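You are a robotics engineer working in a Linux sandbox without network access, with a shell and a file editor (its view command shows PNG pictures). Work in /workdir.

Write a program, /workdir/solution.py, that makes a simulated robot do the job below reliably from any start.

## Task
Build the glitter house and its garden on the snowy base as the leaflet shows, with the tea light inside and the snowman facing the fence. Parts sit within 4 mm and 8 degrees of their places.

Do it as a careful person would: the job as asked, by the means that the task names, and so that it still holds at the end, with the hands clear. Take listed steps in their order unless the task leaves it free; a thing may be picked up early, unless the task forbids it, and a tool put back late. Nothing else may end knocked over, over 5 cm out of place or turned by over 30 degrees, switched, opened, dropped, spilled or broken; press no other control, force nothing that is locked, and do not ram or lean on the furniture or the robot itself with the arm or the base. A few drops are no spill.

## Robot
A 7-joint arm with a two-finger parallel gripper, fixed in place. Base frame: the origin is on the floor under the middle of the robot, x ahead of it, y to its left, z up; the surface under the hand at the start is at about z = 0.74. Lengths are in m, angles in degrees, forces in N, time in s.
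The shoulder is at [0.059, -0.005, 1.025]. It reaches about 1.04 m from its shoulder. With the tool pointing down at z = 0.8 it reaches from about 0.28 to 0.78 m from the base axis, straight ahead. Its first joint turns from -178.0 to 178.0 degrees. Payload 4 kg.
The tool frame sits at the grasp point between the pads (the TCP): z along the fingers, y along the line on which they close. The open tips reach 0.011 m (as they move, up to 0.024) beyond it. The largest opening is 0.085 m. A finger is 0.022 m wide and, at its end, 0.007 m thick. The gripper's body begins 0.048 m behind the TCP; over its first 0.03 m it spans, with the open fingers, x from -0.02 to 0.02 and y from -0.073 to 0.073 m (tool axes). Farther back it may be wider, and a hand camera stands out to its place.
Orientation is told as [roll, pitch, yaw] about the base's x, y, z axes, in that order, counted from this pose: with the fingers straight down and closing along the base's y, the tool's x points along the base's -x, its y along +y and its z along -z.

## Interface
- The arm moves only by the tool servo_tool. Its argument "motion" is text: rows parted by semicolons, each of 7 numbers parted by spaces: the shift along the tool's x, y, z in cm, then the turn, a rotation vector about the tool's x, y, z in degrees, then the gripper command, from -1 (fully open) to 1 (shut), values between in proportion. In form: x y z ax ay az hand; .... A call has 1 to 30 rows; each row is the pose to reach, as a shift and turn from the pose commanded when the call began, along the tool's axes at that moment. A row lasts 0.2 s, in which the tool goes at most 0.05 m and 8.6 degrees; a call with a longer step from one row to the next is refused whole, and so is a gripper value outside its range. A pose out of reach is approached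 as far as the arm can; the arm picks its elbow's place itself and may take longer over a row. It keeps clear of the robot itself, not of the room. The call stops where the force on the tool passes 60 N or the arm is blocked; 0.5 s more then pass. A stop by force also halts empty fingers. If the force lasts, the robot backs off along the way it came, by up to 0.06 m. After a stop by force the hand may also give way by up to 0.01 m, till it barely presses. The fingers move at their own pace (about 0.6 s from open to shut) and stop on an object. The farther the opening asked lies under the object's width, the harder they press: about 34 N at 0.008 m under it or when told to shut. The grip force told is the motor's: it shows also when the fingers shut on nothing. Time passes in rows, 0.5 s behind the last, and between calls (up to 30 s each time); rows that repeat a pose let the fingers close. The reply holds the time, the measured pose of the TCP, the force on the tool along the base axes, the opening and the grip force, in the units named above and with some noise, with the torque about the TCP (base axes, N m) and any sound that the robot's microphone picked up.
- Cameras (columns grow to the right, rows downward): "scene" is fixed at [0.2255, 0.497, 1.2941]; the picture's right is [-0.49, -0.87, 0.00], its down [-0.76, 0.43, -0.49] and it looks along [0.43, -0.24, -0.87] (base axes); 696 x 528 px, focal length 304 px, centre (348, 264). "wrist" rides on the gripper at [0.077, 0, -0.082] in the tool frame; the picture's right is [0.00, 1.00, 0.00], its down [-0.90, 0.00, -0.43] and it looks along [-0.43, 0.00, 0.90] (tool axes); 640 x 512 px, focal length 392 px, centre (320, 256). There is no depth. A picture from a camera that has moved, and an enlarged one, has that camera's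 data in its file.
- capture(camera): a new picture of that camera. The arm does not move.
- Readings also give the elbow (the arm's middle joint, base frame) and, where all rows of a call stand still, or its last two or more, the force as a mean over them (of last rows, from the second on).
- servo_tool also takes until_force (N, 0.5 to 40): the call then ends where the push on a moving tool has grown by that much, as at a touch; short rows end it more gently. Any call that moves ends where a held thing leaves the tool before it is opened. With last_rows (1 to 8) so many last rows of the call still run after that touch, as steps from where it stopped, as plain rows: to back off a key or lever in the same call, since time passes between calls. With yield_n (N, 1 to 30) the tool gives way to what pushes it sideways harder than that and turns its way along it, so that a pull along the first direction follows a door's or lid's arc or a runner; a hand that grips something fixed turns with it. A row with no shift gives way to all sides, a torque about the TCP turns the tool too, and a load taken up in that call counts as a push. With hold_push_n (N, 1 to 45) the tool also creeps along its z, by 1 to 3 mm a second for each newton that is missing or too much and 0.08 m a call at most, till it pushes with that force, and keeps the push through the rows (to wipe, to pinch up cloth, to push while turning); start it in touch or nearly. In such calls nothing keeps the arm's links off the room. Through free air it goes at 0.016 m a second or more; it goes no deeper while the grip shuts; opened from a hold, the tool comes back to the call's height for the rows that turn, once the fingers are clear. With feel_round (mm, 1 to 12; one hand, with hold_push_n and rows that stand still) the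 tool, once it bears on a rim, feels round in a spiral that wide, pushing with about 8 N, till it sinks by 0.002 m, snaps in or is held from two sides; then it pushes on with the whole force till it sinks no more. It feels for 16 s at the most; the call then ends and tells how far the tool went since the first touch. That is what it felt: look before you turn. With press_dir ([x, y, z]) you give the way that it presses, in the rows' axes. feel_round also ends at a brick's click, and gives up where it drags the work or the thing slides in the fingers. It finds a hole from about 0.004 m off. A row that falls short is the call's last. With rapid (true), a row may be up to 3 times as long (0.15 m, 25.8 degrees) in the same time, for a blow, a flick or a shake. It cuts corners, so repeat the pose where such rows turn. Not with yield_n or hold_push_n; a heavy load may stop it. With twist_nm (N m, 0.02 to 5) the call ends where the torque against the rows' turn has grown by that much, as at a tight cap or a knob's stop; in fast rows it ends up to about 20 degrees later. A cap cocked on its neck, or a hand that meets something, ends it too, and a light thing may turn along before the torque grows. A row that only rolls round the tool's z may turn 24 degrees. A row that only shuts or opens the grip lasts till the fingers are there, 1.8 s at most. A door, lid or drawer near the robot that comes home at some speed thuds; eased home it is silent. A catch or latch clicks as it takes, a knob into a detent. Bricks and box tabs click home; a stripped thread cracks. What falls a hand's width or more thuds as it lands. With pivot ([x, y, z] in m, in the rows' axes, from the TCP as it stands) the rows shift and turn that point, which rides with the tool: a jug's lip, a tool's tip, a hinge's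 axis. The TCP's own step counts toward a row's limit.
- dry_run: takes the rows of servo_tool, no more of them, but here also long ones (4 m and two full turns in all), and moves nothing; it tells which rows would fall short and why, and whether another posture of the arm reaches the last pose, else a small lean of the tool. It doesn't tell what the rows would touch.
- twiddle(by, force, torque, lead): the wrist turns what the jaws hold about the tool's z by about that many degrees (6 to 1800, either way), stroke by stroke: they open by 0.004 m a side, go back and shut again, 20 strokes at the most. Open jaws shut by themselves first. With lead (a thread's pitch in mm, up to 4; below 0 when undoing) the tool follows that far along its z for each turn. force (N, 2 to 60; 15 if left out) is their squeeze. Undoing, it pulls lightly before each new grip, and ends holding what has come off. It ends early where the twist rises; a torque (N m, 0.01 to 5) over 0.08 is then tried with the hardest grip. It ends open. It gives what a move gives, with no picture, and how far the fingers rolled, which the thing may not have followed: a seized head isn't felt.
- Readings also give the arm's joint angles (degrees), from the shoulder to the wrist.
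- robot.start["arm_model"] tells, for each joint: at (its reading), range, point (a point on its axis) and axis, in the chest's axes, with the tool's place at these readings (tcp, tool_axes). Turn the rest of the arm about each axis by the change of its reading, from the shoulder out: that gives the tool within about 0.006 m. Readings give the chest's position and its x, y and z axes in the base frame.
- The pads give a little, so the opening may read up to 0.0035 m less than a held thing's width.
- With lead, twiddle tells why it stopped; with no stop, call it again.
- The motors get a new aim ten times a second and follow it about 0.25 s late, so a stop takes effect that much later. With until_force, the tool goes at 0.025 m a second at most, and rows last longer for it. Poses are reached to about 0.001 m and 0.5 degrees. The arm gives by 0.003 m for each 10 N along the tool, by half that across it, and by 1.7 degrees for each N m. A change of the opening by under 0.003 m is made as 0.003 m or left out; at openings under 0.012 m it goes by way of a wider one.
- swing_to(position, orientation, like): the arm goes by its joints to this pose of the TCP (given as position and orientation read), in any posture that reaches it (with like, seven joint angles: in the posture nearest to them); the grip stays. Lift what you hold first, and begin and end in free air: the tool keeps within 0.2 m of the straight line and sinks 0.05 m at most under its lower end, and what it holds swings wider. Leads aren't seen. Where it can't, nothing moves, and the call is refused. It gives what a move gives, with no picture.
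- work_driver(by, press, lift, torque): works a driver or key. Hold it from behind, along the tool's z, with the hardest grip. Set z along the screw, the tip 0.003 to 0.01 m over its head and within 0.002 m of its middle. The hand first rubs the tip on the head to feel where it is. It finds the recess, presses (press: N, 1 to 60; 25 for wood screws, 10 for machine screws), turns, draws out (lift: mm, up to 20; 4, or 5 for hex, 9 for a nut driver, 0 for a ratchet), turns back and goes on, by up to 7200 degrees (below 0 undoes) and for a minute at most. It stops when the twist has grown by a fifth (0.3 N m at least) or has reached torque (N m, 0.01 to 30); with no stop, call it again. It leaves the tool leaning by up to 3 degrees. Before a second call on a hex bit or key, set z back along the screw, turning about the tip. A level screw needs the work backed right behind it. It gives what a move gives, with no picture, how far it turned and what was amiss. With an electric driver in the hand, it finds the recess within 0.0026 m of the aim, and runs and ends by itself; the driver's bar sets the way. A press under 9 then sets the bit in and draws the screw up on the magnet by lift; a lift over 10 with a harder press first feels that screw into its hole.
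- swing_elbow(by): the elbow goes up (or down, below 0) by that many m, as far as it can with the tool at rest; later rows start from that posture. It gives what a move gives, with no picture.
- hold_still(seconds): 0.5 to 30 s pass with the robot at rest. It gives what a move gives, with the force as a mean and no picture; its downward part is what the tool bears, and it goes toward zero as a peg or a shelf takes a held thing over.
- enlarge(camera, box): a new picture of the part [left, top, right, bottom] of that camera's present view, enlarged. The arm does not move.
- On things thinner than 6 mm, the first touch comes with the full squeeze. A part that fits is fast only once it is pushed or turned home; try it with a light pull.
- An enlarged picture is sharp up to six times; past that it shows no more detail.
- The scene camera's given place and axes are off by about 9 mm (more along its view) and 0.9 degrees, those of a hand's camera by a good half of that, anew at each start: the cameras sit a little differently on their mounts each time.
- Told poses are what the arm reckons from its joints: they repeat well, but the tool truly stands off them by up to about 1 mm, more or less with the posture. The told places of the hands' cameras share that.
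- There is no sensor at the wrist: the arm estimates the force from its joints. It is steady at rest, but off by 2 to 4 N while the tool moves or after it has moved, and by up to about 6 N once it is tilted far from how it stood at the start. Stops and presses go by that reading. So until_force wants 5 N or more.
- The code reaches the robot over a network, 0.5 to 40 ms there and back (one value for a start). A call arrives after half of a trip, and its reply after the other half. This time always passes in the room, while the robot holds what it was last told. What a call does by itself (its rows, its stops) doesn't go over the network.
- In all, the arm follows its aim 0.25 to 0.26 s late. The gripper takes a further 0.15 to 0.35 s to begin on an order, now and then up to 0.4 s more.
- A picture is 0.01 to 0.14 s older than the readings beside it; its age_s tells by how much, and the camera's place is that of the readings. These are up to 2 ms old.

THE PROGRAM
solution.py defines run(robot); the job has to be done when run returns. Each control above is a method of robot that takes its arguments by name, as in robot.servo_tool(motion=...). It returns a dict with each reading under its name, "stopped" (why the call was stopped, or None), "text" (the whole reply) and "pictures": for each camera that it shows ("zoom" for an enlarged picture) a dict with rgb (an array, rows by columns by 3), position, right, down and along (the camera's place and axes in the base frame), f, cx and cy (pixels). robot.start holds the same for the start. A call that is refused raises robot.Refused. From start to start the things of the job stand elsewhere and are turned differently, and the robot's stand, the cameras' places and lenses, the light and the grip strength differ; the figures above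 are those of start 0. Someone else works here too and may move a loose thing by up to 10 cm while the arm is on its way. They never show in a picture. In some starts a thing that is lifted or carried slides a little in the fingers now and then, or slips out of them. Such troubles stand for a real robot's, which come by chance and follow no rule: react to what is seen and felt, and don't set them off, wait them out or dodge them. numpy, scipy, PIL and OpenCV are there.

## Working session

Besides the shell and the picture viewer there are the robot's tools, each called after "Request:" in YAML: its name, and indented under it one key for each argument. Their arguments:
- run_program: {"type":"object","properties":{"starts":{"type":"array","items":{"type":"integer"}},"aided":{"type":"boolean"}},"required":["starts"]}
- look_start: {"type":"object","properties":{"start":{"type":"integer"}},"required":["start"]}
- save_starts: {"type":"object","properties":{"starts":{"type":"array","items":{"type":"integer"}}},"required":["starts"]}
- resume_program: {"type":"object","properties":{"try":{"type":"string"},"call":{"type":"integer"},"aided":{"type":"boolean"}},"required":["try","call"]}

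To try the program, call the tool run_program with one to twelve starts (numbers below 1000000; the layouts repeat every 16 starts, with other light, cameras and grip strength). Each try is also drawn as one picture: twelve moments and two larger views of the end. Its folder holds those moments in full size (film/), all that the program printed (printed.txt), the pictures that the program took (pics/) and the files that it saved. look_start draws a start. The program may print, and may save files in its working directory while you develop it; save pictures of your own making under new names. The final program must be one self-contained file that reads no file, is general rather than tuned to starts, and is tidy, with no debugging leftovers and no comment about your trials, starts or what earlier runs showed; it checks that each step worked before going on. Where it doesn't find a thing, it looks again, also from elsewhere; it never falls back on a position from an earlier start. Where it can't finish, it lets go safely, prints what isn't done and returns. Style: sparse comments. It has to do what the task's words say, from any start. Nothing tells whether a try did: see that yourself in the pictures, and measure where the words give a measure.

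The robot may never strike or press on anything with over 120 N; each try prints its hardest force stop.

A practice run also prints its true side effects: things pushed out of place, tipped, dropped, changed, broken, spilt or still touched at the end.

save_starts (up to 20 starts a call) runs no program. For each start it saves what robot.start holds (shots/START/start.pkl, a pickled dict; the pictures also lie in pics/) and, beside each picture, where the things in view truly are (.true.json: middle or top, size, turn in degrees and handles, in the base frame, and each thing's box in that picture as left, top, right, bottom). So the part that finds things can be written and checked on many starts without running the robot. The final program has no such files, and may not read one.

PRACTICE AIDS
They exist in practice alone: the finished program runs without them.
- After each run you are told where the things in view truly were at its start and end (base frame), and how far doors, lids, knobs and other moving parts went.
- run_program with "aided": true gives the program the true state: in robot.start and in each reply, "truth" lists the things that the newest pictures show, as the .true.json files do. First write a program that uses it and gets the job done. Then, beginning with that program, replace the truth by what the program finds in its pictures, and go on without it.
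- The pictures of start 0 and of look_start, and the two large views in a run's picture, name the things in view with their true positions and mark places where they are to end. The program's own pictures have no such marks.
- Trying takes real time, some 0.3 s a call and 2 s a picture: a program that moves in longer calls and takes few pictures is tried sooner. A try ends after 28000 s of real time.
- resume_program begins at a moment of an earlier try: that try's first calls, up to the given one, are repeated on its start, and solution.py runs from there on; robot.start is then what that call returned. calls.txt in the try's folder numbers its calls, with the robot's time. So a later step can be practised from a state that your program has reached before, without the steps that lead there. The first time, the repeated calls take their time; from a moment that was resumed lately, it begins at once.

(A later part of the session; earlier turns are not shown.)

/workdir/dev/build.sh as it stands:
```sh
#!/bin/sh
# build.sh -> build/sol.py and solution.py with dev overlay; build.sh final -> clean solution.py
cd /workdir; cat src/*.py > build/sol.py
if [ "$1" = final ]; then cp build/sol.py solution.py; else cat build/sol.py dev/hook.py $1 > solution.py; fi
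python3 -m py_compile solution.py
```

```bash
cd /workdir && cat src/g_job.py
```

```text
# ---------------------------------------------------------------- the job

# Where to try a part that does not go in: mm along the pads, and degrees about the vertical.
TRIES = [(0, 0), (0, 0), (3, 0), (-3, 0)]
SNOWMAN_TRIES = [(0, 0), (0, 5), (0, -5), (0, 10), (0, -10)]
SOFT_SQUEEZE = 3.4 * MM  # how far under a tree's width the fingers close


class Builder:
    def __init__(self, robot):
        self.robot, self.arm, self.camera = robot, Arm(robot), Camera()
        self.bench = self.planner = self.load = None
        self.hold, self.tried = None, np.eye(4)
        self.failures = (Setback, robot.Refused, ValueError)

    # ---- looking

    def look(self):
        picture = self.robot.capture(camera='wrist')['pictures']['wrist']
        return View(picture, self.camera, self.arm.pose, self.arm.opening)

    def look_high(self, tool):
        """A picture from high above the table, where nothing stands in the way."""
        self.arm.follow([self.arm.within_reach(p) for p in self.arm.line_to(tool, 0.04)])
        return self.look()

    def look_at(self, place, turned, distance, pitch=10):
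        """A picture of a place, with the hand turned so far against the arm's plane."""
        self.travel(self.arm.within_reach(view_pose(place, self.arm.bearing(place) + turned, pitch, distance)))
        return self.look()

    def look_round(self, place, distance):
        return [self.look_at(place, turned, distance) for turned in (-270, -150, -30)]

    def sweep(self, bearing, level, turns, radius=0.58):
        for by in turns:
            place = np.r_[self.arm.shoulder[:2], level] + turn(Z, bearing + by) @ X * radius
            yield self.look_high(view_pose(place, bearing + by - 15, 10, 0.42))

    def find_base(self):
        """Finds the base in the room camera's picture, or else by sweeping the hand camera round."""
        arm, level = self.arm, TABLE_GUESS
        scene = View(self.robot.start['pictures']['scene'], Camera())
        hints = [frame[:3, 3] for frame, likely in spot_base(scene, level, (0.2, 0), 0.8) if likely > 0.55]
        hints += [np.r_[arm.shoulder[:2], level] + turn(Z, by) @ X * 0.56 for by in (45, 20, -5, -30, -55, -80, 70, 95)]
        for place in hints:
            try:
                arm.swing(arm.within_reach(view_pose(place, arm.bearing(place) - 25, 12, 0.38)))
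            except self.robot.Refused:
                continue
            view = self.look()
            frame, likely = spot_base(view, level, place, 0.2)[0]
            if likely > 0.45:
                frame, share = fit_base([view], frame, (9, 7, 5, 4, 3), calibrate=True)
                if share > 0.4:
                    return frame, view
        raise Setback('the base was not found')

    def calibrate(self, views, reaches):
        self.bench.base.local, share = fit_base(views, self.bench.base.pose, reaches, calibrate=True)
        for view in views:
            view.refresh()
        return share

    def survey(self):
        frame, view = self.find_base()
        bench = self.bench = Bench(frame)
        self.planner = Planner(self.arm, bench)
        bearing = self.arm.bearing(frame[:3, 3])
        views = [view, *self.sweep(bearing, bench.level, (30, 10, -12, -34, -54))]
        balance(views)
        self.calibrate(views, (9, 7, 5, 4, 3, 2))
        bench.map_top(views)
        bench.find_leaflet(views)
        bench.map_clutter(views)
        middle = bench.base.pose[:3, 3] + BOARD * Z
        views += [self.look_at(middle, turned, distance, pitch)
                  for turned, distance, pitch in ((-190, 0.27, 18), (-100, 0.24, 8), (-20, 0.24, -12))]
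        if self.calibrate(views, (5, 4, 3, 2, 2)) < 0.5:
            raise Setback('the hand camera could not be calibrated on the base')
        for radius in (0.42, 0.72, None):
            if bench.rack is None:
                bench.track_rack(views)
            places = bench.places()
            for part in sorted(bench.lost, key=lambda part: (-part.shape.radius, part.name)):
                if not part.shape.panel:
                    bench.find(part, views, places, least=0.28, kinds=2)
            if not bench.lost or radius is None:
                break
            self.travel(shifted(self.arm.pose, 0.15 * Z))
            views += self.sweep(bearing, bench.level, (45, 20, -5, -30, -55, -75), radius)
            bench.map_top(views)
        bench.map_clutter(views)

    def recheck_base(self, view, guess=None):
        """Refits the base in a picture; says whether it is about where it was, or where it is guessed to be."""
        bench, before = self.bench, self.bench.base.pose
        for reaches in ((4, 3, 2, 2), (10, 7, 5, 4, 3, 2)):
            bench.base.put(before if guess is None else guess)
            frame, share = fit_base([view], bench.base.pose, reaches, bench.things([bench.base]))
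            if share > 0.45:
                bench.base.put(frame)
                return True
        bench.base.put(before)
        return False

    def refind(self, holder):
        """Finds the base or the rack after it has been moved, and what it may have shoved aside."""
        bench, views, found = self.bench, [], False
        place = holder.middle
        for turned in (-270, -150, -30):
            views.append(self.look_at(place, turned, 0.42))
            if not found and holder is bench.base:
                guesses = spot_base(views[-1], bench.level, place, 0.25)
                found = any(self.recheck_base(views[-1], guess) for guess, _ in guesses)
        if not (bench.track_rack(views) if holder is bench.rack else found):
            raise Setback(f'the {holder.name} was not found again')
        if norm(holder.middle - place) > 0.01:
            bench.track_rack(views)
            bench.track_parts(views)

    def search(self, part):
        """Looks for a part that is not where it was, first close by, then all over the table.

        Returns how well it matches. Its neighbours are looked for too, if they have been knocked aside.
        """
        bench, arm = self.bench, self.arm
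        around = np.r_[(bench.base if part.local is None else part).middle[:2], bench.level]
        self.withdraw()
        arm.asked = WIDEST
        for everywhere in (False, True):
            bench.lost.add(part)
            if everywhere:
                self.travel(shifted(arm.pose, 0.1 * Z))
                views = list(self.sweep(arm.bearing(bench.base.middle), bench.level, (35, 15, -5, -25, -45, -65)))
            else:
                views = self.look_round(around, 0.3)
            if part.shape.panel:
                bench.track_rack(views)
            places = bench.places(step=5 * MM) if everywhere else bench.places(around, 0.16)
            for _ in range(2):
                if not bench.find(part, views, places, least=0.04, kinds=3):
                    break
                place = part.middle
                close = self.look_round(place, 0.19)
                likely = bench.find(part, close, bench.places(place, 0.035), least=0.25)
                if likely:
                    bench.track_parts(close + views)
                    return likely
                bench.lost.add(part)
                places = places[norm((places - place)[:, :2]) > 0.04]
        raise Setback('it was not found')

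    def recheck(self, thing, view, least=Bench.GOOD):
        """Refits a thing, and what holds it; says whether it is about where it was."""
        bench = self.bench
        if thing is bench.base:
            return self.recheck_base(view)
        if thing is bench.rack:
            return bench.find_rack([view])
        if thing.holder is not None:
            self.recheck(thing.holder, view)
            return bench.confirm(thing, [view], (0.7, 0.7, 0, 0, 0, 0.7), least)
        return bench.confirm(thing, [view], (4, 4, 0, 0, 0, 6) if thing.tilt < 1 else (3, 3, 0, 0, 0, 4), least)

    # ---- moving

    def points(self):
        hand = hand_cloud(round(max(self.arm.opening, self.arm.asked) / MM))
        return hand if self.load is None else np.vstack([hand, apply(self.load.local, self.load.shape.cloud)])

    def clear_of(self, tool, relief, way=Z):
        """The pose moved up this way as far as needed to be well clear of everything."""
        for _ in range(3):
            tool = shifted(tool, max(relief.rise(apply(tool, self.points())) + MM, 0) * way / way[2])
        return tool

    def go(self, poses, **options):
        """Follows poses; a stop is a setback unless it was asked for, and so is losing the load."""
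        arm, part = self.arm, self.load
        stopped = arm.follow(poses, **options)
        if part is not None and ('left the tool' in (stopped or '') or not arm.holding):
            arm.fingers(max(arm.opening - SOFT_SQUEEZE, 0) if part.shape.soft else arm.asked)
            if not arm.holding:
                part.put(part.pose)
                self.bench.lost.add(part)
                self.load = None
                raise Setback('it slipped out of the fingers')
        if stopped and not options:
            raise Setback(stopped)
        return stopped

    def travel(self, goal, way=Z, over=None):
        """Goes to a pose, or to above it where it is not well clear."""
        arm, relief = self.arm, self.bench.relief([self.load], over)
        route = self.planner.route(self.clear_of(goal, relief, way), self.points(), relief)
        self.go(route)
        arm.raise_elbow()
        if gap(arm.pose, route[-1])[0] > 8 * MM or gap(arm.pose, route[-1])[1] > 8:
            raise Setback('the arm fell short of a pose')

    def feel(self, goal, step=6 * MM, force=8):
        """Moves slowly to a pose; says whether something stopped the hand short of it."""
        arm = self.arm
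        poses = [arm.within_reach(p, 0.008) for p in arm.line(arm.pose, goal, step)]
        return bool(self.go(poses, until_force=force)) and gap(arm.pose, goal)[0] > 1.5 * MM

    def lift(self, by):
        self.go(self.arm.line(self.arm.pose, shifted(self.arm.pose, by * Z), 4 * MM))

    def settle(self, goal):
        """Takes out what a longer move has left over."""
        goal = self.arm.within_reach(goal, 0.008)
        for least in (0.3, 0.7):
            distance, degrees = gap(self.arm.pose, goal)
            if distance < least * MM and degrees < least or self.feel(goal):
                break

    def withdraw(self):
        """Takes the empty hand up and out from among the things."""
        arm = self.arm
        goal = self.clear_of(arm.pose, self.bench.relief([self.load]), way_out(arm.pose))
        self.go([arm.within_reach(p, 0.008) for p in arm.line(arm.pose, goal, 0.012)])

    def untwist(self):
        """Brings the arm back to its usual posture, high over the table."""
        arm = self.arm
        if arm.twisted:
            self.withdraw()
            self.go([arm.within_reach(p) for p in arm.line(arm.pose, shifted(arm.pose, 0.2 * Z), 0.02)])
            bearing = arm.bearing(arm.pose[:3, 3])
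            arm.swing(tool_pose(arm.shoulder + turn(Z, bearing) @ X * 0.4, bearing - 120))

    # ---- picking

    def approach(self, part, shunned):
        """Brings the open hand over the part and makes sure of its pose.

        Returns the hold, the spots to go to, and how well the part must match between the fingers.
        """
        bench, least = self.bench, Bench.GOOD
        for _ in range(5):
            if part in bench.lost:
                least = min(least, self.search(part)) * 0.6
                if bench.seated(part):
                    return None
            hold, spots = self.planner.plan(part, shunned)
            before, self.arm.asked = part.pose, hold.opening
            self.tried = before @ hold.tool
            self.travel(self.tried, way_out(self.tried), over=part.holder)
            view = self.look()
            if not self.recheck(part, view, least):
                bench.lost.add(part)
                continue
            if part.name == 'snowman' and part.tilt < 30:
                self.find_face(part, [view])
            distance, degrees = gap(before, part.pose)
            if distance < 4 * MM and degrees < 7 and gap(self.arm.pose, view.hand[0].pose)[0] < MM:
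                return hold, spots, least / 2
        raise Setback('it does not stay put')

    def find_face(self, snowman, views):
        for turned in (-90, -210, -330, None):
            before = snowman.pose
            if turn_to_nose(snowman, views):
                self.bench.confirm(snowman, views, (1, 1, 0, 0, 0, 5), 0.2)
                if gap(before, snowman.pose)[1] < 7:
                    snowman.put(before, snowman.holder)
                return
            if turned is not None:
                views.append(self.look_at(snowman.middle, turned, 0.2, 18))
        raise Setback('its nose was not seen')

    def close_on(self, part, hold):
        """Closes the fingers: hard on rigid parts, and on the soft trees just enough for a steady grip."""
        arm, width = self.arm, hold.grip.width
        if not part.shape.soft:
            arm.fingers(max(width - 5 * MM, 0))
            return arm.holding and arm.squeeze > 8 and arm.opening < width + 2.5 * MM
        for _ in range(3):
            arm.fingers(width - SOFT_SQUEEZE)
            if arm.opening > arm.asked + 2.2 * MM:
                return True
            width = arm.opening
            arm.fingers(hold.opening)
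        return False

    def pick(self, part, hold, least):
        arm, tool = self.arm, part.pose @ hold.tool
        way = way_out(tool)
        self.settle(shifted(tool, way / way[2] * (arm.pose[2, 3] - tool[2, 3])))
        if self.feel(tool):
            raise Setback('the fingers met something on the way down')
        if not self.bench.confirm(part, [self.look()], (2, 2, 0, 0, 0, 1), least):
            raise Setback('it is not between the fingers')
        tool = part.pose @ hold.tool
        self.settle(tool)
        if not self.close_on(part, hold):
            raise Setback('the fingers did not get hold of it')
        along = apply(inverse(arm.pose), tool[:3, 3]) * (1, 0, 1)
        part.holder, part.local = arm, pose(along) @ inverse(hold.tool)
        self.load, self.hold = part, hold
        self.lift(0.016)

    # ---- placing

    def measure_load(self, view, doubt):
        """Finds how far the part has slid down in the fingers and, in doubt, whether it has swung."""
        part, y = self.load, self.arm.pose[:3, 1]
        others, across = self.bench.things([part]), unit(np.cross(y, Z))
        pads = apply(self.arm.pose, apply(inverse(self.hold.tool), self.hold.grip.centre))
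        about, start = pose(pads, np.c_[across, y, np.cross(across, y)]), part.pose
        roll = 2 if part.name == 'snowman' else 0.4

        def trial(down, swung, play):
            part.put(shifted(about, -down * Z) @ pose(rot=turn(Y, swung)) @ inverse(about) @ start, self.arm)
            share = fit(part, [view], others, play, (7, 4, 3, 2, 1.5), about)
            return share * (share > 0.3 and not self.bench.buried(part)), part.pose

        if self.hold.grip.width < 5 * MM and part.shape.panel:
            start = shifted(start, -slide_between_pads(part, view) * Z)
            slides = [trial(0, 0, (0.7, 0.3, 0.3, roll, 0.4, roll))]
        else:
            slides = [trial(down * MM, 0, (0.3, 0.3, 3, roll, 0.4, roll)) for down in (0, 8, 16)]
        swings = [trial(down * MM, swung, (1, 0.3, 3, roll, 4, roll))
                  for down in (0, 8) for swung in (0, -12, 12, -30, 30, -55, 55) if doubt]
        shares, frames = map(np.array, zip(*slides, *swings))
        areas = explained(part.shape, frames, view, others)
        tolls = np.r_[0, [1] * (len(slides) - 1), [3] * len(swings)] * (0.02 * abs(areas[0]) + 10)
        best = np.where(shares >= np.clip(shares[0], 0.3, 0.55), areas - tolls, -np.inf).argmax()
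        part.put(frames[best] if shares[best] else start, self.arm)

    def look_down(self, spot, doubt=False):
        """Measures the load; says whether the spot is still where it was."""
        view = self.look()
        self.measure_load(view, doubt)
        return spot.holder is None or self.recheck(spot.holder, view)

    def over(self, spot, height, aside=0, yaw=0):
        """The tool pose that has the load so high over a spot."""
        middle = apply(spot.pose, self.load.shape.middle * Z)
        return spin(yaw, middle + height * Z + aside) @ shifted(spot.pose, -middle) @ inverse(self.load.local)

    def bring(self, spots, doubt):
        """Carries the load to just over the best of the spots; returns that spot."""
        arm, part, bench = self.arm, self.load, self.bench
        for _ in range(5):
            spot = self.planner.best_spot(inverse(part.local), self.hold, spots, bench.relief([part]))[1]
            if spot is None:
                raise Setback('there is no room for the hand')
            side = bench.base.pose[:3, :3] @ spot.side
            before = self.over(spot, DEPTH + 0.012, side)
            self.travel(before, over=spot.holder)
            if self.look_down(spot, doubt):
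                distance, degrees = gap(before, self.over(spot, DEPTH + 0.012, side))
                if distance > 0.012 or degrees > 8:
                    continue
                height = arm.pose[2, 3] - self.over(spot, 0)[2, 3]
                if height < DEPTH + 0.022:
                    return spot
                self.settle(self.over(spot, height, side))
                if self.feel(self.over(spot, DEPTH + 0.008, side)):
                    self.lift(0.008)
                if self.look_down(spot):
                    return spot
            self.refind(spot.holder)
        raise Setback('its place does not stay put')

    def wiggle(self):
        """Presses the load lightly and moves it round a little, to free it from the rim of a socket."""
        foot = self.load.pose[:3, 3]
        start, around = shifted(self.arm.pose, -foot), np.vstack([circle(1.4 * MM, 6)] * 2 + [(0, 0)])
        self.go([spin(2 * np.sin(k * np.pi / 2), foot + (*at, -1.5 * MM)) @ start for k, at in enumerate(around)])

    def feel_round(self):
        down = -Z @ self.arm.pose[:3, :3]
        self.go([self.arm.pose] * 2, hold_push_n=9, feel_round=3, press_dir=down.tolist())

    def put_in(self, spots, doubt=False):
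        """Takes the load to the best of the spots and works it in by feel; returns that spot."""
        arm, part = self.arm, self.load
        for along, yaw in SNOWMAN_TRIES if part.name == 'snowman' else TRIES:
            spot = self.bring(spots, doubt)
            aside = unit(np.cross(arm.pose[:3, 1], Z)) * along * MM
            self.settle(self.over(spot, DEPTH + 3 * MM, aside, yaw))
            goal = self.over(spot, -MM, aside, yaw)
            for remedy in (self.wiggle, self.feel_round, None):
                self.feel(goal, 1.5 * MM, 6 if part.shape.soft else 8)
                in_place = self.look_down(spot)
                height = arm.pose[2, 3] - self.over(spot, 0)[2, 3]
                if height < 4.5 * MM:
                    return spot
                if remedy is None or not in_place or spot.holder is None or height > DEPTH + 3 * MM:
                    break
                remedy()
                goal = shifted(arm.pose, (self.over(spot, -MM)[2, 3] - arm.pose[2, 3]) * Z)
            self.lift(max(DEPTH + 8 * MM - height, 5 * MM))
            doubt = True
        raise Setback('it does not go in')

    def let_go(self, spot=None):
        part, self.load = self.load, None
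        part.put(part.pose)
        self.arm.fingers(self.hold.opening - 3 * MM)
        if spot is not None:
            part.put(spot.pose, spot.holder)
        self.withdraw()
        if spot is None:
            self.bench.lost.add(part)

    def check(self, part):
        """Looks from two sides at how a part has come to sit."""
        bench, views = self.bench, [self.look()]
        winding = self.arm.winding(self.arm.pose)
        views.append(self.look_at(part.middle, winding + (60 if winding < -180 else -60), 0.19, 0))
        if not any([self.recheck_base(view) for view in views]):
            self.refind(bench.base)
            views = self.look_round(part.middle, 0.19)
        if bench.confirm(part, views, (1.5, 1.5, 4, 3, 3, 3), 0.3):
            bench.lodge(part)
        if not bench.seated(part):
            bench.lost.add(part)

    def move(self, part, shunned):
        """Takes a part to its seat, or to where it can be gripped better."""
        self.untwist()
        choice = self.approach(part, shunned)
        if choice is not None:
            (hold, spots, least), fallen = choice, part.tilt > 10
            self.pick(part, hold, least)
            self.let_go(self.put_in(spots, doubt=fallen))
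            if self.bench.seated(part):
                self.check(part)

    def put_down(self):
        """Frees the hand after a setback: the load is stood up somewhere, or else laid down as it is held."""
        arm, part = self.arm, self.load
        if part is None:
            return arm.fingers(max(arm.opening + 8 * MM, arm.asked))
        relief = self.bench.relief([part])
        try:
            stands = [spot for spot in self.planner.stands(part, relief) if spot not in self.bench.seats[part]]
            return self.let_go(self.put_in(stands))
        except self.failures:
            if self.load is None:
                return None
        for place, _ in self.planner.clearings(part, relief, 1):
            self.travel(shifted(arm.pose, place - part.middle))
        self.feel(shifted(arm.pose, (self.bench.level - part.cloud[:, 2].min() - 2 * MM) * Z), 3 * MM, 6)
        return self.let_go()

    def inspect(self):
        """Looks the work over; a part that is amiss is looked for, so that it can be set right."""
        bench = self.bench
        self.arm.asked = WIDEST
        views = self.look_round(bench.base.middle, 0.28)
        if not self.recheck_base(views[-1]):
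            self.refind(bench.base)
        for part in bench.amiss(views):
            self.search(part)

    def undone(self):
        return [part for part in self.bench.parts if not self.bench.seated(part)]

    def build(self):
        self.survey()
        shunned, tries = defaultdict(list), Counter()
        while self.undone():
            part = self.undone()[0]
            tries[part] += 1
            if tries[part] > 8:
                raise Setback(f'the {part.name} could not be put in place')
            try:
                self.move(part, shunned[part])
                if not self.undone():
                    self.inspect()
            except self.failures as failure:
                print(f'{part.name}: {failure}')
                shunned[part].append(self.tried)
                with suppress(*self.failures):
                    self.put_down()

    def stand_back(self):
        if self.load is not None:
            self.let_go()
        self.withdraw()
        self.travel(shifted(self.arm.pose, 0.06 * Z))


def run(robot):
    builder = Builder(robot)
    try:
        builder.build()
    except builder.failures as failure:
        print(f'Stopped: {failure}')
    if builder.bench is None:
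        print('Nothing is built.')
        return
    with suppress(*builder.failures):
        builder.stand_back()
    undone = [part.name for part in builder.undone()]
    print('Not in place: ' + ', '.join(undone) if undone else 'The house and its garden are built.')
```

```bash
cd /workdir && cat dev/hook.py && cat dev/drop_b.py && cat dev/brief.sh dev/show.sh && cat dev/ed.py && cat dev/ml.py && cat dev/rl.py && ls runs | tail -30
```

```text
# ======== development overlay (not part of the final program)
import time as _time, pickle as _pickle, traceback as _tb
_NAMES={'battery tea light':'tea light','picket fence':'fence','snowman figure':'snowman','model lamp post':'lamp post','tiny present':'present','red roof':'roof','snowy base':'base','wall stand':'rack'}
_LOG=open('dev.txt','w'); _VIEWS=[]; _CALLS=[]; _B=[]; _FINDS=[]
_DROP={'names':(),'seed':0,'at':None,'done':set(),'span':(0.5,11),'go_on':False}
def _p(*a): print(*a,file=_LOG,flush=True)
def _f(v,n=1): return '['+' '.join(f'{x:.{n}f}' for x in np.ravel(v))+']'
class _Robot:
    def __init__(s,r): s.r=r; s.start=r.start; s.Refused=r.Refused; s.n=0; s.truth=r.start.get('truth',[]); s.t=0
    def call(s,k,**a):
        s.n+=1; o=getattr(s.r,k)(**a); s.truth=o.get('truth',s.truth); s.t=o.get('time',s.t)
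        _CALLS.append((s.n,k,{x:o.get(x) for x in ('time','position','orientation','contact_force','opening','finger_force','joint angles','elbow','stopped')},o.get('truth'),o['text'][:300] if k=='swing_elbow' else ''))
        if o.get('stopped'): _p(f'      #{s.n} {"touch" if "as much as" in o["stopped"] else "STOP "+o["stopped"][:70]} F',_f(o.get('contact_force',0)))
        return o
    def __getattr__(s,k):
        def g(**a):
            b=_B[0]
            if k=='servo_tool' and b.load is not None and _DROP['at'] is not None:
                rows=[r.split() for r in a['motion'].split(';')]; j=int(_DROP['at']/.2); _DROP['at']-=.2*len(rows)
                if j<len(rows):
                    _DROP['at']=None; _DROP['done'].add(b.load); h=rows[0][6]; rows=rows[:j+3]
                    for r in rows[j:]: r[6]='%.3f'%max(float(h)-2*.014/.085,-1)
                    s.call(k,motion='; '.join(' '.join(r) for r in rows+rows[-1:]*2))
                    o=s.call(k,motion='; '.join(['0 0 0 0 0 0 '+h]*4)); _p(f'   DROP #{s.n} at',_f(apply(inverse(b.bench.base.pose),np.array(o['position']))*1000,0)); return dict(o,stopped='left the tool')
            return s.call(k,**a)
        return g
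def _err(b,t):
    c=[u for u in b.robot.truth if _NAMES.get(u['name'],u['name'])==t.name]
    if not c or t.local is None: return '-'
    m=apply(t.pose,t.shape.middle*(0,0,1)); u=min(c,key=lambda u:norm(u['centre']-m))
    k=360/t.shape.folds
    return _f((m-u['centre'])*1000)+f" yaw {0 if k==15 or t.tilt>30 else (yaw_of(t.pose)-u['yaw']+k/2)%k-k/2:.1f} tilt {t.tilt:.1f}/{u.get('tilt')}"
def _wrap(cls,name,after):
    f=getattr(cls,name)
    def g(self,*a,**k):
        t=_time.process_time()
        try: o=f(self,*a,**k)
        except Setback as e: _p(f'   !{name}: {e}'); raise
        except Exception as e: _p('   !!',_tb.format_exc()[-400:]); raise
        after(self,o,_time.process_time()-t,*a); return o
    setattr(cls,name,g)
def _look(s,o,t): _VIEWS.append((s.robot.n,o.hand[0].pose,s.arm.opening,[(x.name,x.pose) for x in s.bench.things()] if s.bench else [],s.robot.truth,s.load and (s.load.name,s.load.local))); o.n=s.robot.n
_wrap(Builder,'look',_look)
_wrap(Builder,'survey',lambda s,o,t:_p(f'survey #{s.robot.n} {t:.0f}s mount',_f(s.camera.mount[:3,3]*1000),'lost',[p.name for p in s.bench.lost],'leaflet',s.bench.leaflet is not None,_err(s,s.bench.base)))
_wrap(Builder,'approach',lambda s,o,t,part,*a:_p(f'{part.name} #{s.robot.n} t={s.robot.t:.0f} q {_Q[0]:.2f}',o and f'lean {angle((part.pose@o[0].tool)[:3,2],-Z):.0f} grip {_f(o[0].grip.centre*1000,0)} to {"seat" if o[1] is s.bench.seats[part] else "stand" if o[1][0].pose[2,2]>.9 else "bed"}',_err(s,part)))
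def _closed(s,o,t,part,h):
    _p(f'   close {o} q {_Q[0]:.2f} {s.arm.asked*1000:.1f}/{s.arm.opening*1000:.1f}/{h.grip.width*1000:.1f} {s.arm.squeeze}N',_err(s,part))
    _DROP['at']=_DROP['rng'].uniform(*_DROP['span']) if part.name in _DROP['names'] and part not in _DROP['done'] else None
_wrap(Builder,'close_on',_closed)
_wrap(Builder,'recheck_base',lambda s,o,t,*a:o or _p(f'   base? #{s.robot.n}',_err(s,s.bench.base)))
_wrap(Builder,'check',lambda s,o,t,part,*a:_p(f'   sits {s.bench.seated(part)} q {_Q[0]:.2f}',_err(s,part)))
_wrap(Builder,'search',lambda s,o,t,part,*a:_p(f'   search #{s.robot.n} cpu {t:.0f} q {o:.2f} at',_f(apply(inverse(s.bench.base.pose),part.middle)*1000,0),_err(s,part)))
_wrap(Builder,'put_in',lambda s,o,t,*a:_p(f'   in #{s.robot.n} lean {angle(s.arm.pose[:3,2],-Z):.0f} off %.1f %.1f'%tuple(np.multiply(s.load.off(o.pose),(1000,1)))))
_wrap(Builder,'move',lambda *a:0); _wrap(Builder,'put_down',lambda *a:0); _wrap(Builder,'inspect',lambda s,*a:_p(f'inspected #{s.robot.n}'))
_Q=[0]
for _n in ('wiggle','feel_round'): _wrap(Builder,_n,lambda s,o,t,_n=_n:_p(f'   {_n} #{s.robot.n}'))
_wrap(Builder,'refind',lambda s,o,t,h:_p(f'   refound {h.name} #{s.robot.n}',_err(s,h)))
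_wrap(Bench,'match',lambda s,o,t,*a:_Q.__setitem__(0,o))
_wrap(Bench,'confirm',lambda s,o,t,th,*a:o or _p(f'   confirm fails {th.name} #{_B[0].robot.n} {_Q[0]:.2f}'))
_wrap(Bench,'amiss',lambda s,o,t,*a:o and _p('   amiss',[p.name for p in o]))
_wrap(Bench,'find',lambda s,o,t,part,views,places,*a:_B[0].robot.n>30 and (_FINDS.append((s.parts.index(part),[v.n for v in views],places.mean(0),len(places),o,part.pose if o else None)),_p(f'     find {part.name} #{views[-1].n} {t:.0f}s {o:.2f}',_err(_B[0],part) if o else '')))
_fit=fit; _S=[]
def fit(*a,**k): o=_fit(*a,**k); _S.append(o); return o
_ml=Builder.measure_load
def _measure(s,view,*a,**k):
    b=s.load.pose; _S.clear(); _ml(s,view,*a,**k); y=s.arm.pose[:3,1]; R=np.c_[unit(np.cross(y,Z)),y,Z]
    _p(f'   load #{s.robot.n} s {_S[0]:.2f}/{max(_S):.2f} moved',_f((s.load.pose[:3,3]-b[:3,3])@R*1000),_f(rotvec(s.load.pose[:3,:3]@b[:3,:3].T)@R),'err',_err(s,s.load))
Builder.measure_load=_measure
_undone=Builder.undone; _SKIP=[]; _build=Builder.build; _survey=Builder.survey
def _go_on(s):
    while True:
        try: return _build(s)
        except Setback as e:
            if not _DROP['go_on'] or s.bench is None or not s.undone(): raise
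            _p('GIVE UP',e); _SKIP.append(s.undone()[0]); Builder.survey=lambda s:0
            if s.bench.parts.index(_SKIP[-1])<5: _SKIP.append(s.bench.parts[5])
Builder.undone=lambda s:[p for p in _undone(s) if p not in _SKIP]
Builder.build=_go_on
_run=run
def run(robot):
    r=_Robot(robot); t=_time.time(); i=Builder.__init__; _DROP['rng']=np.random.default_rng(_DROP['seed']+int(abs(robot.start['position'][0])*1e4))
    def init(s,x): i(s,x); _B.append(s)
    Builder.__init__=init
    try: _run(r)
    finally:
        _p(f'end #{r.n} sim {r.t:.0f}s real {_time.time()-t:.0f}s cpu {_time.process_time():.0f}s')
        b=_B[0]; _pickle.dump((_VIEWS,b.camera.mount,b.camera.gain),open('views.pkl','wb')); _pickle.dump(_CALLS,open('calls.pkl','wb')); _pickle.dump(_FINDS,open('finds.pkl','wb'))
_DROP.update(names=tuple(SHAPES),go_on=True)
#!/bin/sh
# brief.sh run-prefix: only the unusual lines of each run
for d in /workdir/runs/$1*/; do b=$(basename $d); echo "== $b"; /workdir/dev/show.sh $b 1 2000 | awk '/^[a-z]/{h=$0; if($0~/^(survey|end|GIVE)/||$0!~/to seat|^inspected/||$4<0.5&&$4>0||$5<0.5&&$5>0)print; next} /^   in #/{if($(NF-1)>2.5||$NF>2.5)print substr(h,1,12),$0; next} {print substr(h,1,12),$0}' | head -n ${2:-30}; done
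#!/bin/sh
# show.sh run [from] [n]: compact dev log
grep -v 'touch F\|moved \[-\?[012]\.. -\?[01]\.. -\?[012]\..\] \[-\?[012]\.. -\?[012]\.. -\?[012]\..\]\|!move\|^     find\|close True\|sits True' /workdir/runs/$1/dev.txt | sed 's/ yaw / y/; s/ tilt / t/; s/ y0.0//; s/ t0.0\/0//; s/ t=[0-9]*//; s/ lean 0 / /; s/ cpu [0-9]*//; s/the hand has no room or reach to take it/no room/; /it slipped out/d; s/ grip \[[^]]*\]//' | uniq | cut -c1-150 | tail -n +${2:-1} | head -n ${3:-100}
class F:
    def __init__(s,n): import glob; s.p=glob.glob(f'/workdir/src/{n}_*.py')[0]; s.s=open(s.p).read()
    def rep(s,a,b):
        assert s.s.count(a)==1,(s.s.count(a),a)
        s.s=s.s.replace(a,b); open(s.p,'w').write(s.s); return s
    def between(s,a,b,new):
        i=s.s.index(a); j=s.s.index(b,i) if b else len(s.s); s.s=s.s[:i]+new+s.s[j:]; open(s.p,'w').write(s.s); return s
from rl import *
import glob,types
from collections import defaultdict
doubt=int(sys.argv[2]); ups=[float(x) for x in sys.argv[3].split(',')]; step=int(sys.argv[4]) if len(sys.argv)>4 else 1
stat=defaultdict(list); t0=time.process_time(); cnt=0
for d in sorted(glob.glob(f'/workdir/runs/{sys.argv[1]}*/views.pkl')):
    nm=d.split('/')[-2]; R=Run(nm); prev=None; ks=[k for k in R.L if R.L[k][5]]
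    for n in ks[::step]:
        v,th,tr=R.get(n); name,local=R.L[n][5]; tool=v.hand[0].pose; sh=SHAPES[name]
        c=[u for u in tr if NAMES.get(u['name'],u['name'])==name]; b=[u for u in tr if u['name']=='snowy base']
        if not c: continue
        me=min([t for t in th if t.name==name],key=lambda t:norm(t.middle-apply(tool@local,sh.middle))); th.remove(me)
        u=min(c,key=lambda u:norm(u['centre']-me.middle))
        if u['tilt']>3 or me.tilt>3: continue
        bias=th[0].middle-b[0]['centre'] if b else np.zeros(3)
        if norm(bias)>.004: continue
        true=u['centre']+bias; dz=true[2]-apply(me.pose,sh.middle*Z)[2]
        for up in ups:
            arm=types.SimpleNamespace(pose=tool); part=Thing(name,sh,None); part.put(shifted(me.pose,(dz+up*MM)*Z),arm)
            hold=min(holds(sh),key=lambda h:gap(h.tool,inverse(local))[0]+gap(h.tool,inverse(local))[1]*MM)
            B=types.SimpleNamespace(load=part,arm=arm,hold=hold,bench=types.SimpleNamespace(things=lambda but:th,buried=lambda t:Bench.buried(types.SimpleNamespace(base=th[0]),t)))
            Builder.measure_load(B,view=v,doubt=bool(doubt)); cnt+=1
            e=(apply(part.pose,sh.middle*Z)-true)*1000; sw=gap(part.pose,me.pose)[1]; bad=abs(e[2])>3 or sw>3
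            stat[name,up].append(bad)
            if bad: print(nm[4:],n,name,'up',up,e,f'sw {sw:.0f} h {(me.pose[2,3]-.747)*1000:.0f}')
print({f'{k[0]} {k[1]:.0f}':f'{sum(v)}/{len(v)}' for k,v in stat.items()},f'{(time.process_time()-t0)/cnt:.2f}s')
import sys,time,pickle,json,os; sys.path.insert(0,'/workdir/build')
from sol import *
from PIL import Image
np.set_printoptions(precision=1,suppress=True,linewidth=200)
NAMES={'battery tea light':'tea light','picket fence':'fence','snowman figure':'snowman','model lamp post':'lamp post','tiny present':'present','red roof':'roof','snowy base':'base','wall stand':'rack'}
ALL=dict(SHAPES,base=BASE,rack=RACK,leaflet=LEAFLET)
class Run:
    def __init__(s,d):
        import glob
        s.d=sorted(glob.glob(f"/workdir/runs/{d}*"),key=len)[0]; L,m,g=pickle.load(open(s.d+'/views.pkl','rb'))
        s.L={l[0]:l for l in L}; s.P=sorted([(int(os.path.basename(f).split('_')[0]),f[:-5],json.load(open(f))) for f in glob.glob(s.d+'/pics/*_wrist.json')],key=lambda a:a[0]); s.cam=Camera(); s.cam.mount,s.cam.gain=m,g
    def get(s,n):
        _,tool,op,things,truth=s.L[n][:5]
        k=list(s.L).index(n)+1
        _,f,p=min(s.P,key=lambda a:norm(a[2]['position']-apply(tool,CAMERA_AT))//.001+abs(s.P.index(a)-k)*1e-3); p=dict(p)
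        assert norm(p['position']-apply(tool,CAMERA_AT))<.002
        p['rgb']=np.array(Image.open(f+'.png').convert('RGB'))
        return View(p,s.cam,tool,op),[Thing(a,ALL[a],b) for a,b in things],truth
def draw(v,things,sc=1,only=None):
    im=cv2.resize(np.clip(v.rgb*1.3,0,255).astype(np.uint8),None,fx=sc,fy=sc,interpolation=cv2.INTER_CUBIC)
    for t in only or things:
        p,n,c=outline(v,t,things)
        for u in v.project(apply(t.pose,p)): cv2.circle(im,tuple(((u+.5)*sc-.5).round().astype(int).tolist()),0,(255,255,0),-1)
    return im
def crop(v,im,t,sc,h=110):
    c=((v.project(t.middle)+.5)*sc).astype(int); im=cv2.copyMakeBorder(im,*[h*sc]*4,cv2.BORDER_CONSTANT); return im[c[1]:c[1]+2*h*sc,c[0]:c[0]+2*h*sc]
def show(name,im): Image.fromarray(np.clip(im,0,255).astype(np.uint8)).save('/workdir/pics/'+name)
def tile(ims,n):
    ims=list(ims); ims+=[ims[0]*0]*(-len(ims)%n); return np.vstack([np.hstack(ims[i:i+n]) for i in range(0,len(ims),n)])
010_start15
010_start17
010_start2
010_start24
010_start3
010_start30
010_start5
010_start9
012_start17
012_start24
012_start3
012_start30
013_start17
014_start17
014_start3
014_start30
015_start17
015_start30
016_start18
016_start21
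016_start25
016_start31
017_start21
017_start31
018_start21
018_start31
019_start200
019_start201
019_start203
019_start204
```

```bash
cd /workdir && cat dev/p1.py dev/h4.py dev/h3.py dev/sl.py; nproc; free -m
```

```text
from rl import *
import types
def scene(run,layout):
    R=Run(run); st=pickle.load(open(f'/workdir/shots/{layout}/start.pkl','rb')); arm=Arm(types.SimpleNamespace(start=st))
    n=[k for k,l in R.L.items() if len(l[3])==17][0]; th=R.L[n][3]; D=dict(th)
    b=Bench(D['base']); b.rack=Thing('rack',RACK,D['rack']); b.leaflet=Thing('leaflet',LEAFLET,D['leaflet'])
    V=[R.get(k)[0] for k in list(R.L)[:9]]
    for p,(a,f) in zip(b.parts,th[3:]): p.put(f); b.lost.discard(p)
    for p in b.parts: b.lodge(p)
    b.map_top(V[:6]); b.map_clutter(V)
    return arm,b
if __name__=='__main__':
    arm,b=scene(sys.argv[1],int(sys.argv[2])); P=Planner(arm,b); rng=np.random.default_rng(1)
    for p in b.parts:
        home=p.middle; out=[]; t=time.process_time()
        for rest in p.shape.rests():
            o=''
            for k in range(int(sys.argv[3])):
                rel=b.relief([p])
                for _ in range(200):
                    at=home+(b.seats[p][0].pose[:3,3]-home)*rng.random()+rng.normal(0,.03,3); at[2]=b.level
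                    A=resting(p.shape,[rest]); f=shifted(A[rng.integers(len(A))],at)
                    r=list(rel.rises(apply(f,p.shape.cloud)))[-1]
                    on=(abs(apply(inverse(b.base.pose),apply(f,p.shape.middle)))[:2]<(.1,.065)).all()
                    if on and r<.0195: f=shifted(f,BOARD*Z); break
                    if r<.001: break
                p.put(f); s='B' if on else 'T'
                for step in range(4):
                    try: h,sp=P.plan(p,[])
                    except Setback: s+='X'; break
                    c,spot=P.best_spot(h.tool,h,sp,rel); s+='(%d,%d)'%(angle((p.pose@h.tool)[:3,2],-Z),angle((spot.pose@h.tool)[:3,2],-Z))
                    p.put(spot.pose,spot.holder)
                    if b.seated(p): break
                else: s+='LOOP'
                o+=' '+s
            out.append('%d:'%angle(rest[:,2],Z)+o)
        print(p.name,len(holds(p.shape)),'%.0fs'%(time.process_time()-t),' | '.join(out),flush=True)
        p.put(b.seats[p][0].pose,b.base)
from rl import *
ims=[]; Rs={}
for a in sys.argv[1:]:
    r,n=a.split(':'); R=Rs.setdefault(r,Run(r)); v,th,tr=R.get(int(n)); name,local=R.L[int(n)][5]
    me=min([t for t in th if t.name==name],key=lambda t:norm(t.middle-v.hand[0].pose[:3,3]))
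    im=draw(v,th,2,[me]); L=cv2.resize(likeness(v.tints,'pink' if name!='fence' else 'brown'),None,fx=2,fy=2)
    for k in (8,16):
        u=v.project(apply(shifted(me.pose,-k*MM*Z),me.shape.corners)); u=u[u[:,1].argmin()]; cv2.line(im,(int(u[0]*2+14),int(u[1]*2)),(int(u[0]*2+30),int(u[1]*2)),(0,255,255))
    x=int(v.project(me.middle)[0]*2); ims.append(np.hstack([im[300:1000,x-60:x+60],(L[300:1000,x-40:x+40,None]*255*np.ones(3)).astype(np.uint8)]))
show('a.png',np.hstack(ims))
from rl import *
ims=[]; H=int(os.environ.get('H',110)); sc=int(os.environ.get('S',1)); Rs={}
for a in sys.argv[1:]:
    r,n=a.split(':'); R=Rs.setdefault(r,Run(r)); n=int(n); n=min(R.L,key=lambda k:abs(k-n)); v,th,tr=R.get(n); load=R.L[n][5]
    ts=sorted([x for x in th if load and x.name==load[0]] or th,key=lambda x:norm(x.middle-v.hand[0].pose[:3,3]))[:1]
    im=draw(v,th,sc,ts)
    for u in v.project(apply(ts[0].pose,ts[0].shape.corners[:8])): cv2.circle(im,tuple(((u+.5)*sc-.5).round().astype(int).tolist()),2,(0,255,255),-1)
    im=crop(v,im,ts[0],sc,H).copy(); cv2.putText(im,str(n),(3,14),0,.5,(255,255,255)); ims.append(im)
show('a.png',tile(ims,int(os.environ.get('C',5))))
from rl import *
import glob
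for d in sorted(glob.glob(f'/workdir/runs/{sys.argv[1]}*')):
    try: C=pickle.load(open(d+'/calls.pkl','rb'))
    except Exception: continue
    print(os.path.basename(d)); held=None
    for n,k,r,T,_ in C:
        if k!='servo_tool' or not T: continue
        rot=Rotation.from_euler('xyz',r['orientation'],degrees=True).as_matrix()@FINGERS_DOWN; p=np.array(r['position'])
        if r['finger_force']>4:
            c=[u for u in T if u['name'] not in('snowy base','wall stand') and (held is None or u['name']==held[0])]
            if not c: continue
            u=min(c,key=lambda u:norm(u['centre']-p-rot[:,2]*.025)); loc=(u['centre']-p)@rot*1000
            if held is not None and (norm(loc-held[1])>2.2 or abs(u['tilt']-held[2])>2 and abs(rot[2,2]-held[3])<.02):
                print(f"  #{n} {u['name']:18s} d",(loc-held[1])*(1,1,1),'tilt',held[2],'->',u['tilt'],'F',r['finger_force'],'z',round((p[2]-.74)*1000),(r['stopped'] or '')[15:50])
            held=(u['name'],loc,u['tilt'],rot[2,2])
        else:
            if held and 'left' in (r['stopped'] or ''): print(f'  #{n} {held[0]} LEFT',r['opening'],r['finger_force'])
            held=None
2
               total        used        free      shared  buff/cache   available
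Mem:            3984         347        3383          13         482        3637
Swap:              0           0           0
```

```bash
cd /workdir && dev/build.sh && cd dev && python3 ml.py '019_start20[01]' 0 0,6,14 | cut -c1-200 | tail -70
```

```text
start200 71 window gable up 6.0 [0.3 1.  6. ] sw 0 h 55
start200 71 window gable up 14.0 [ 0.2  0.8 14. ] sw 0 h 55
start200 75 window gable up 14.0 [ 0.6  0.1 14. ] sw 0 h 20
start200 96 low wall up 6.0 [ 0.2 -0.8  6. ] sw 0 h 106
start200 99 low wall up 6.0 [ 0.2 -0.7  6. ] sw 0 h 20
start200 99 low wall up 14.0 [ 0.1 -0.9 14. ] sw 0 h 20
start200 102 low wall up 6.0 [-0.1 -0.4  6. ] sw 0 h 1
start200 102 low wall up 14.0 [-0.1 -0.5 14. ] sw 0 h 1
start200 146 door gable up 6.0 [ 1.   0.6 -5. ] sw 0 h 19
start200 146 door gable up 14.0 [ 1.   0.6 -5. ] sw 0 h 19
start200 149 door gable up 6.0 [ 1.3  1.4 -6. ] sw 0 h 0
start200 149 door gable up 14.0 [ 1.3  1.4 -6. ] sw 0 h 0
start200 322 lamp post up 14.0 [-0.5  0.8  8. ] sw 0 h 0
start200 407 fence up 0.0 [ 1.4  1.5 -3. ] sw 0 h 133
start200 407 fence up 6.0 [ 1.4  1.5 -3. ] sw 0 h 133
start200 407 fence up 14.0 [ 1.4  1.5 -3. ] sw 0 h 133
start201 57 window gable up 6.0 [-0.2  1.8  6. ] sw 1 h 54
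start201 57 window gable up 14.0 [-0.3  1.7 14. ] sw 1 h 54
start201 61 window gable up 6.0 [-0.   2.3  6. ] sw 1 h 20
start201 61 window gable up 14.0 [-0.  2. 14.] sw 1 h 20
start201 65 window gable up 6.0 [-0.   2.9  6. ] sw 0 h 12
start201 65 window gable up 14.0 [-0.1  2.8 14. ] sw 1 h 12
start201 68 window gable up 6.0 [0.1 1.4 6. ] sw 0 h 11
start201 68 window gable up 14.0 [0.1 1.5 5. ] sw 0 h 11
start201 71 window gable up 6.0 [0.4 2.2 3.9] sw 0 h 3
start201 71 window gable up 14.0 [0.4 2.2 3.9] sw 0 h 3
start201 93 window gable up 6.0 [0.1 0.8 6. ] sw 0 h 14
start201 96 window gable up 6.0 [0.2 1.1 6. ] sw 0 h 13
start201 107 window gable up 6.0 [0.5 1.1 6. ] sw 0 h 10
start201 110 window gable up 6.0 [-0.1  0.5  6. ] sw 0 h 10
start201 113 window gable up 6.0 [-0.   1.4  6. ] sw 1 h 9
start201 120 window gable up 6.0 [0.5 0.8 6. ] sw 0 h 19
start201 127 window gable up 6.0 [-1.3  0.5  6. ] sw 0 h 6
start201 147 low wall up 6.0 [-0.3 -0.5  6. ] sw 0 h 106
start201 151 low wall up 6.0 [-0.5 -0.4  6. ] sw 0 h 19
start201 151 low wall up 14.0 [-0.4 -0.1 14. ] sw 0 h 19
start201 154 low wall up 6.0 [-0.7 -0.7  6. ] sw 0 h 9
start201 154 low wall up 14.0 [-0.7 -0.7 14. ] sw 0 h 9
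start201 157 low wall up 6.0 [-0.9  0.1  6. ] sw 0 h 1
start201 157 low wall up 14.0 [-0.9 -0.   5. ] sw 0 h 1
start201 180 low wall up 6.0 [-1.1 -0.4  6. ] sw 0 h -0
start201 198 door gable up 6.0 [0.9 0.6 6. ] sw 0 h 106
start201 198 door gable up 14.0 [ 0.8  0.8 14. ] sw 0 h 106
start201 430 fence up 6.0 [-0.5  0.7  5.9] sw 0 h 133
start201 430 fence up 14.0 [-1.2  1.  14. ] sw 1 h 133
start201 436 fence up 6.0 [ 2.  -0.5  5.8] sw 0 h -1
start201 436 fence up 14.0 [ 1.6 -0.5  6.8] sw 0 h -1
{'tea light 0': '0/4', 'tea light 6': '0/4', 'tea light 14': '0/4', 'window gable 0': '0/23', 'window gable 6': '13/23', 'window gable 14': '7/23', 'low wall 0': '0/13', 'low wall 6': '8/13', 'low wal
```

```bash
cd /workdir/dev && python3 h4.py 019_start200:71 019_start200:99 019_start200:146 019_start200:407 019_start201:57 019_start201:151 019_start201:198 019_start201:430
```

```text
(no output)
```

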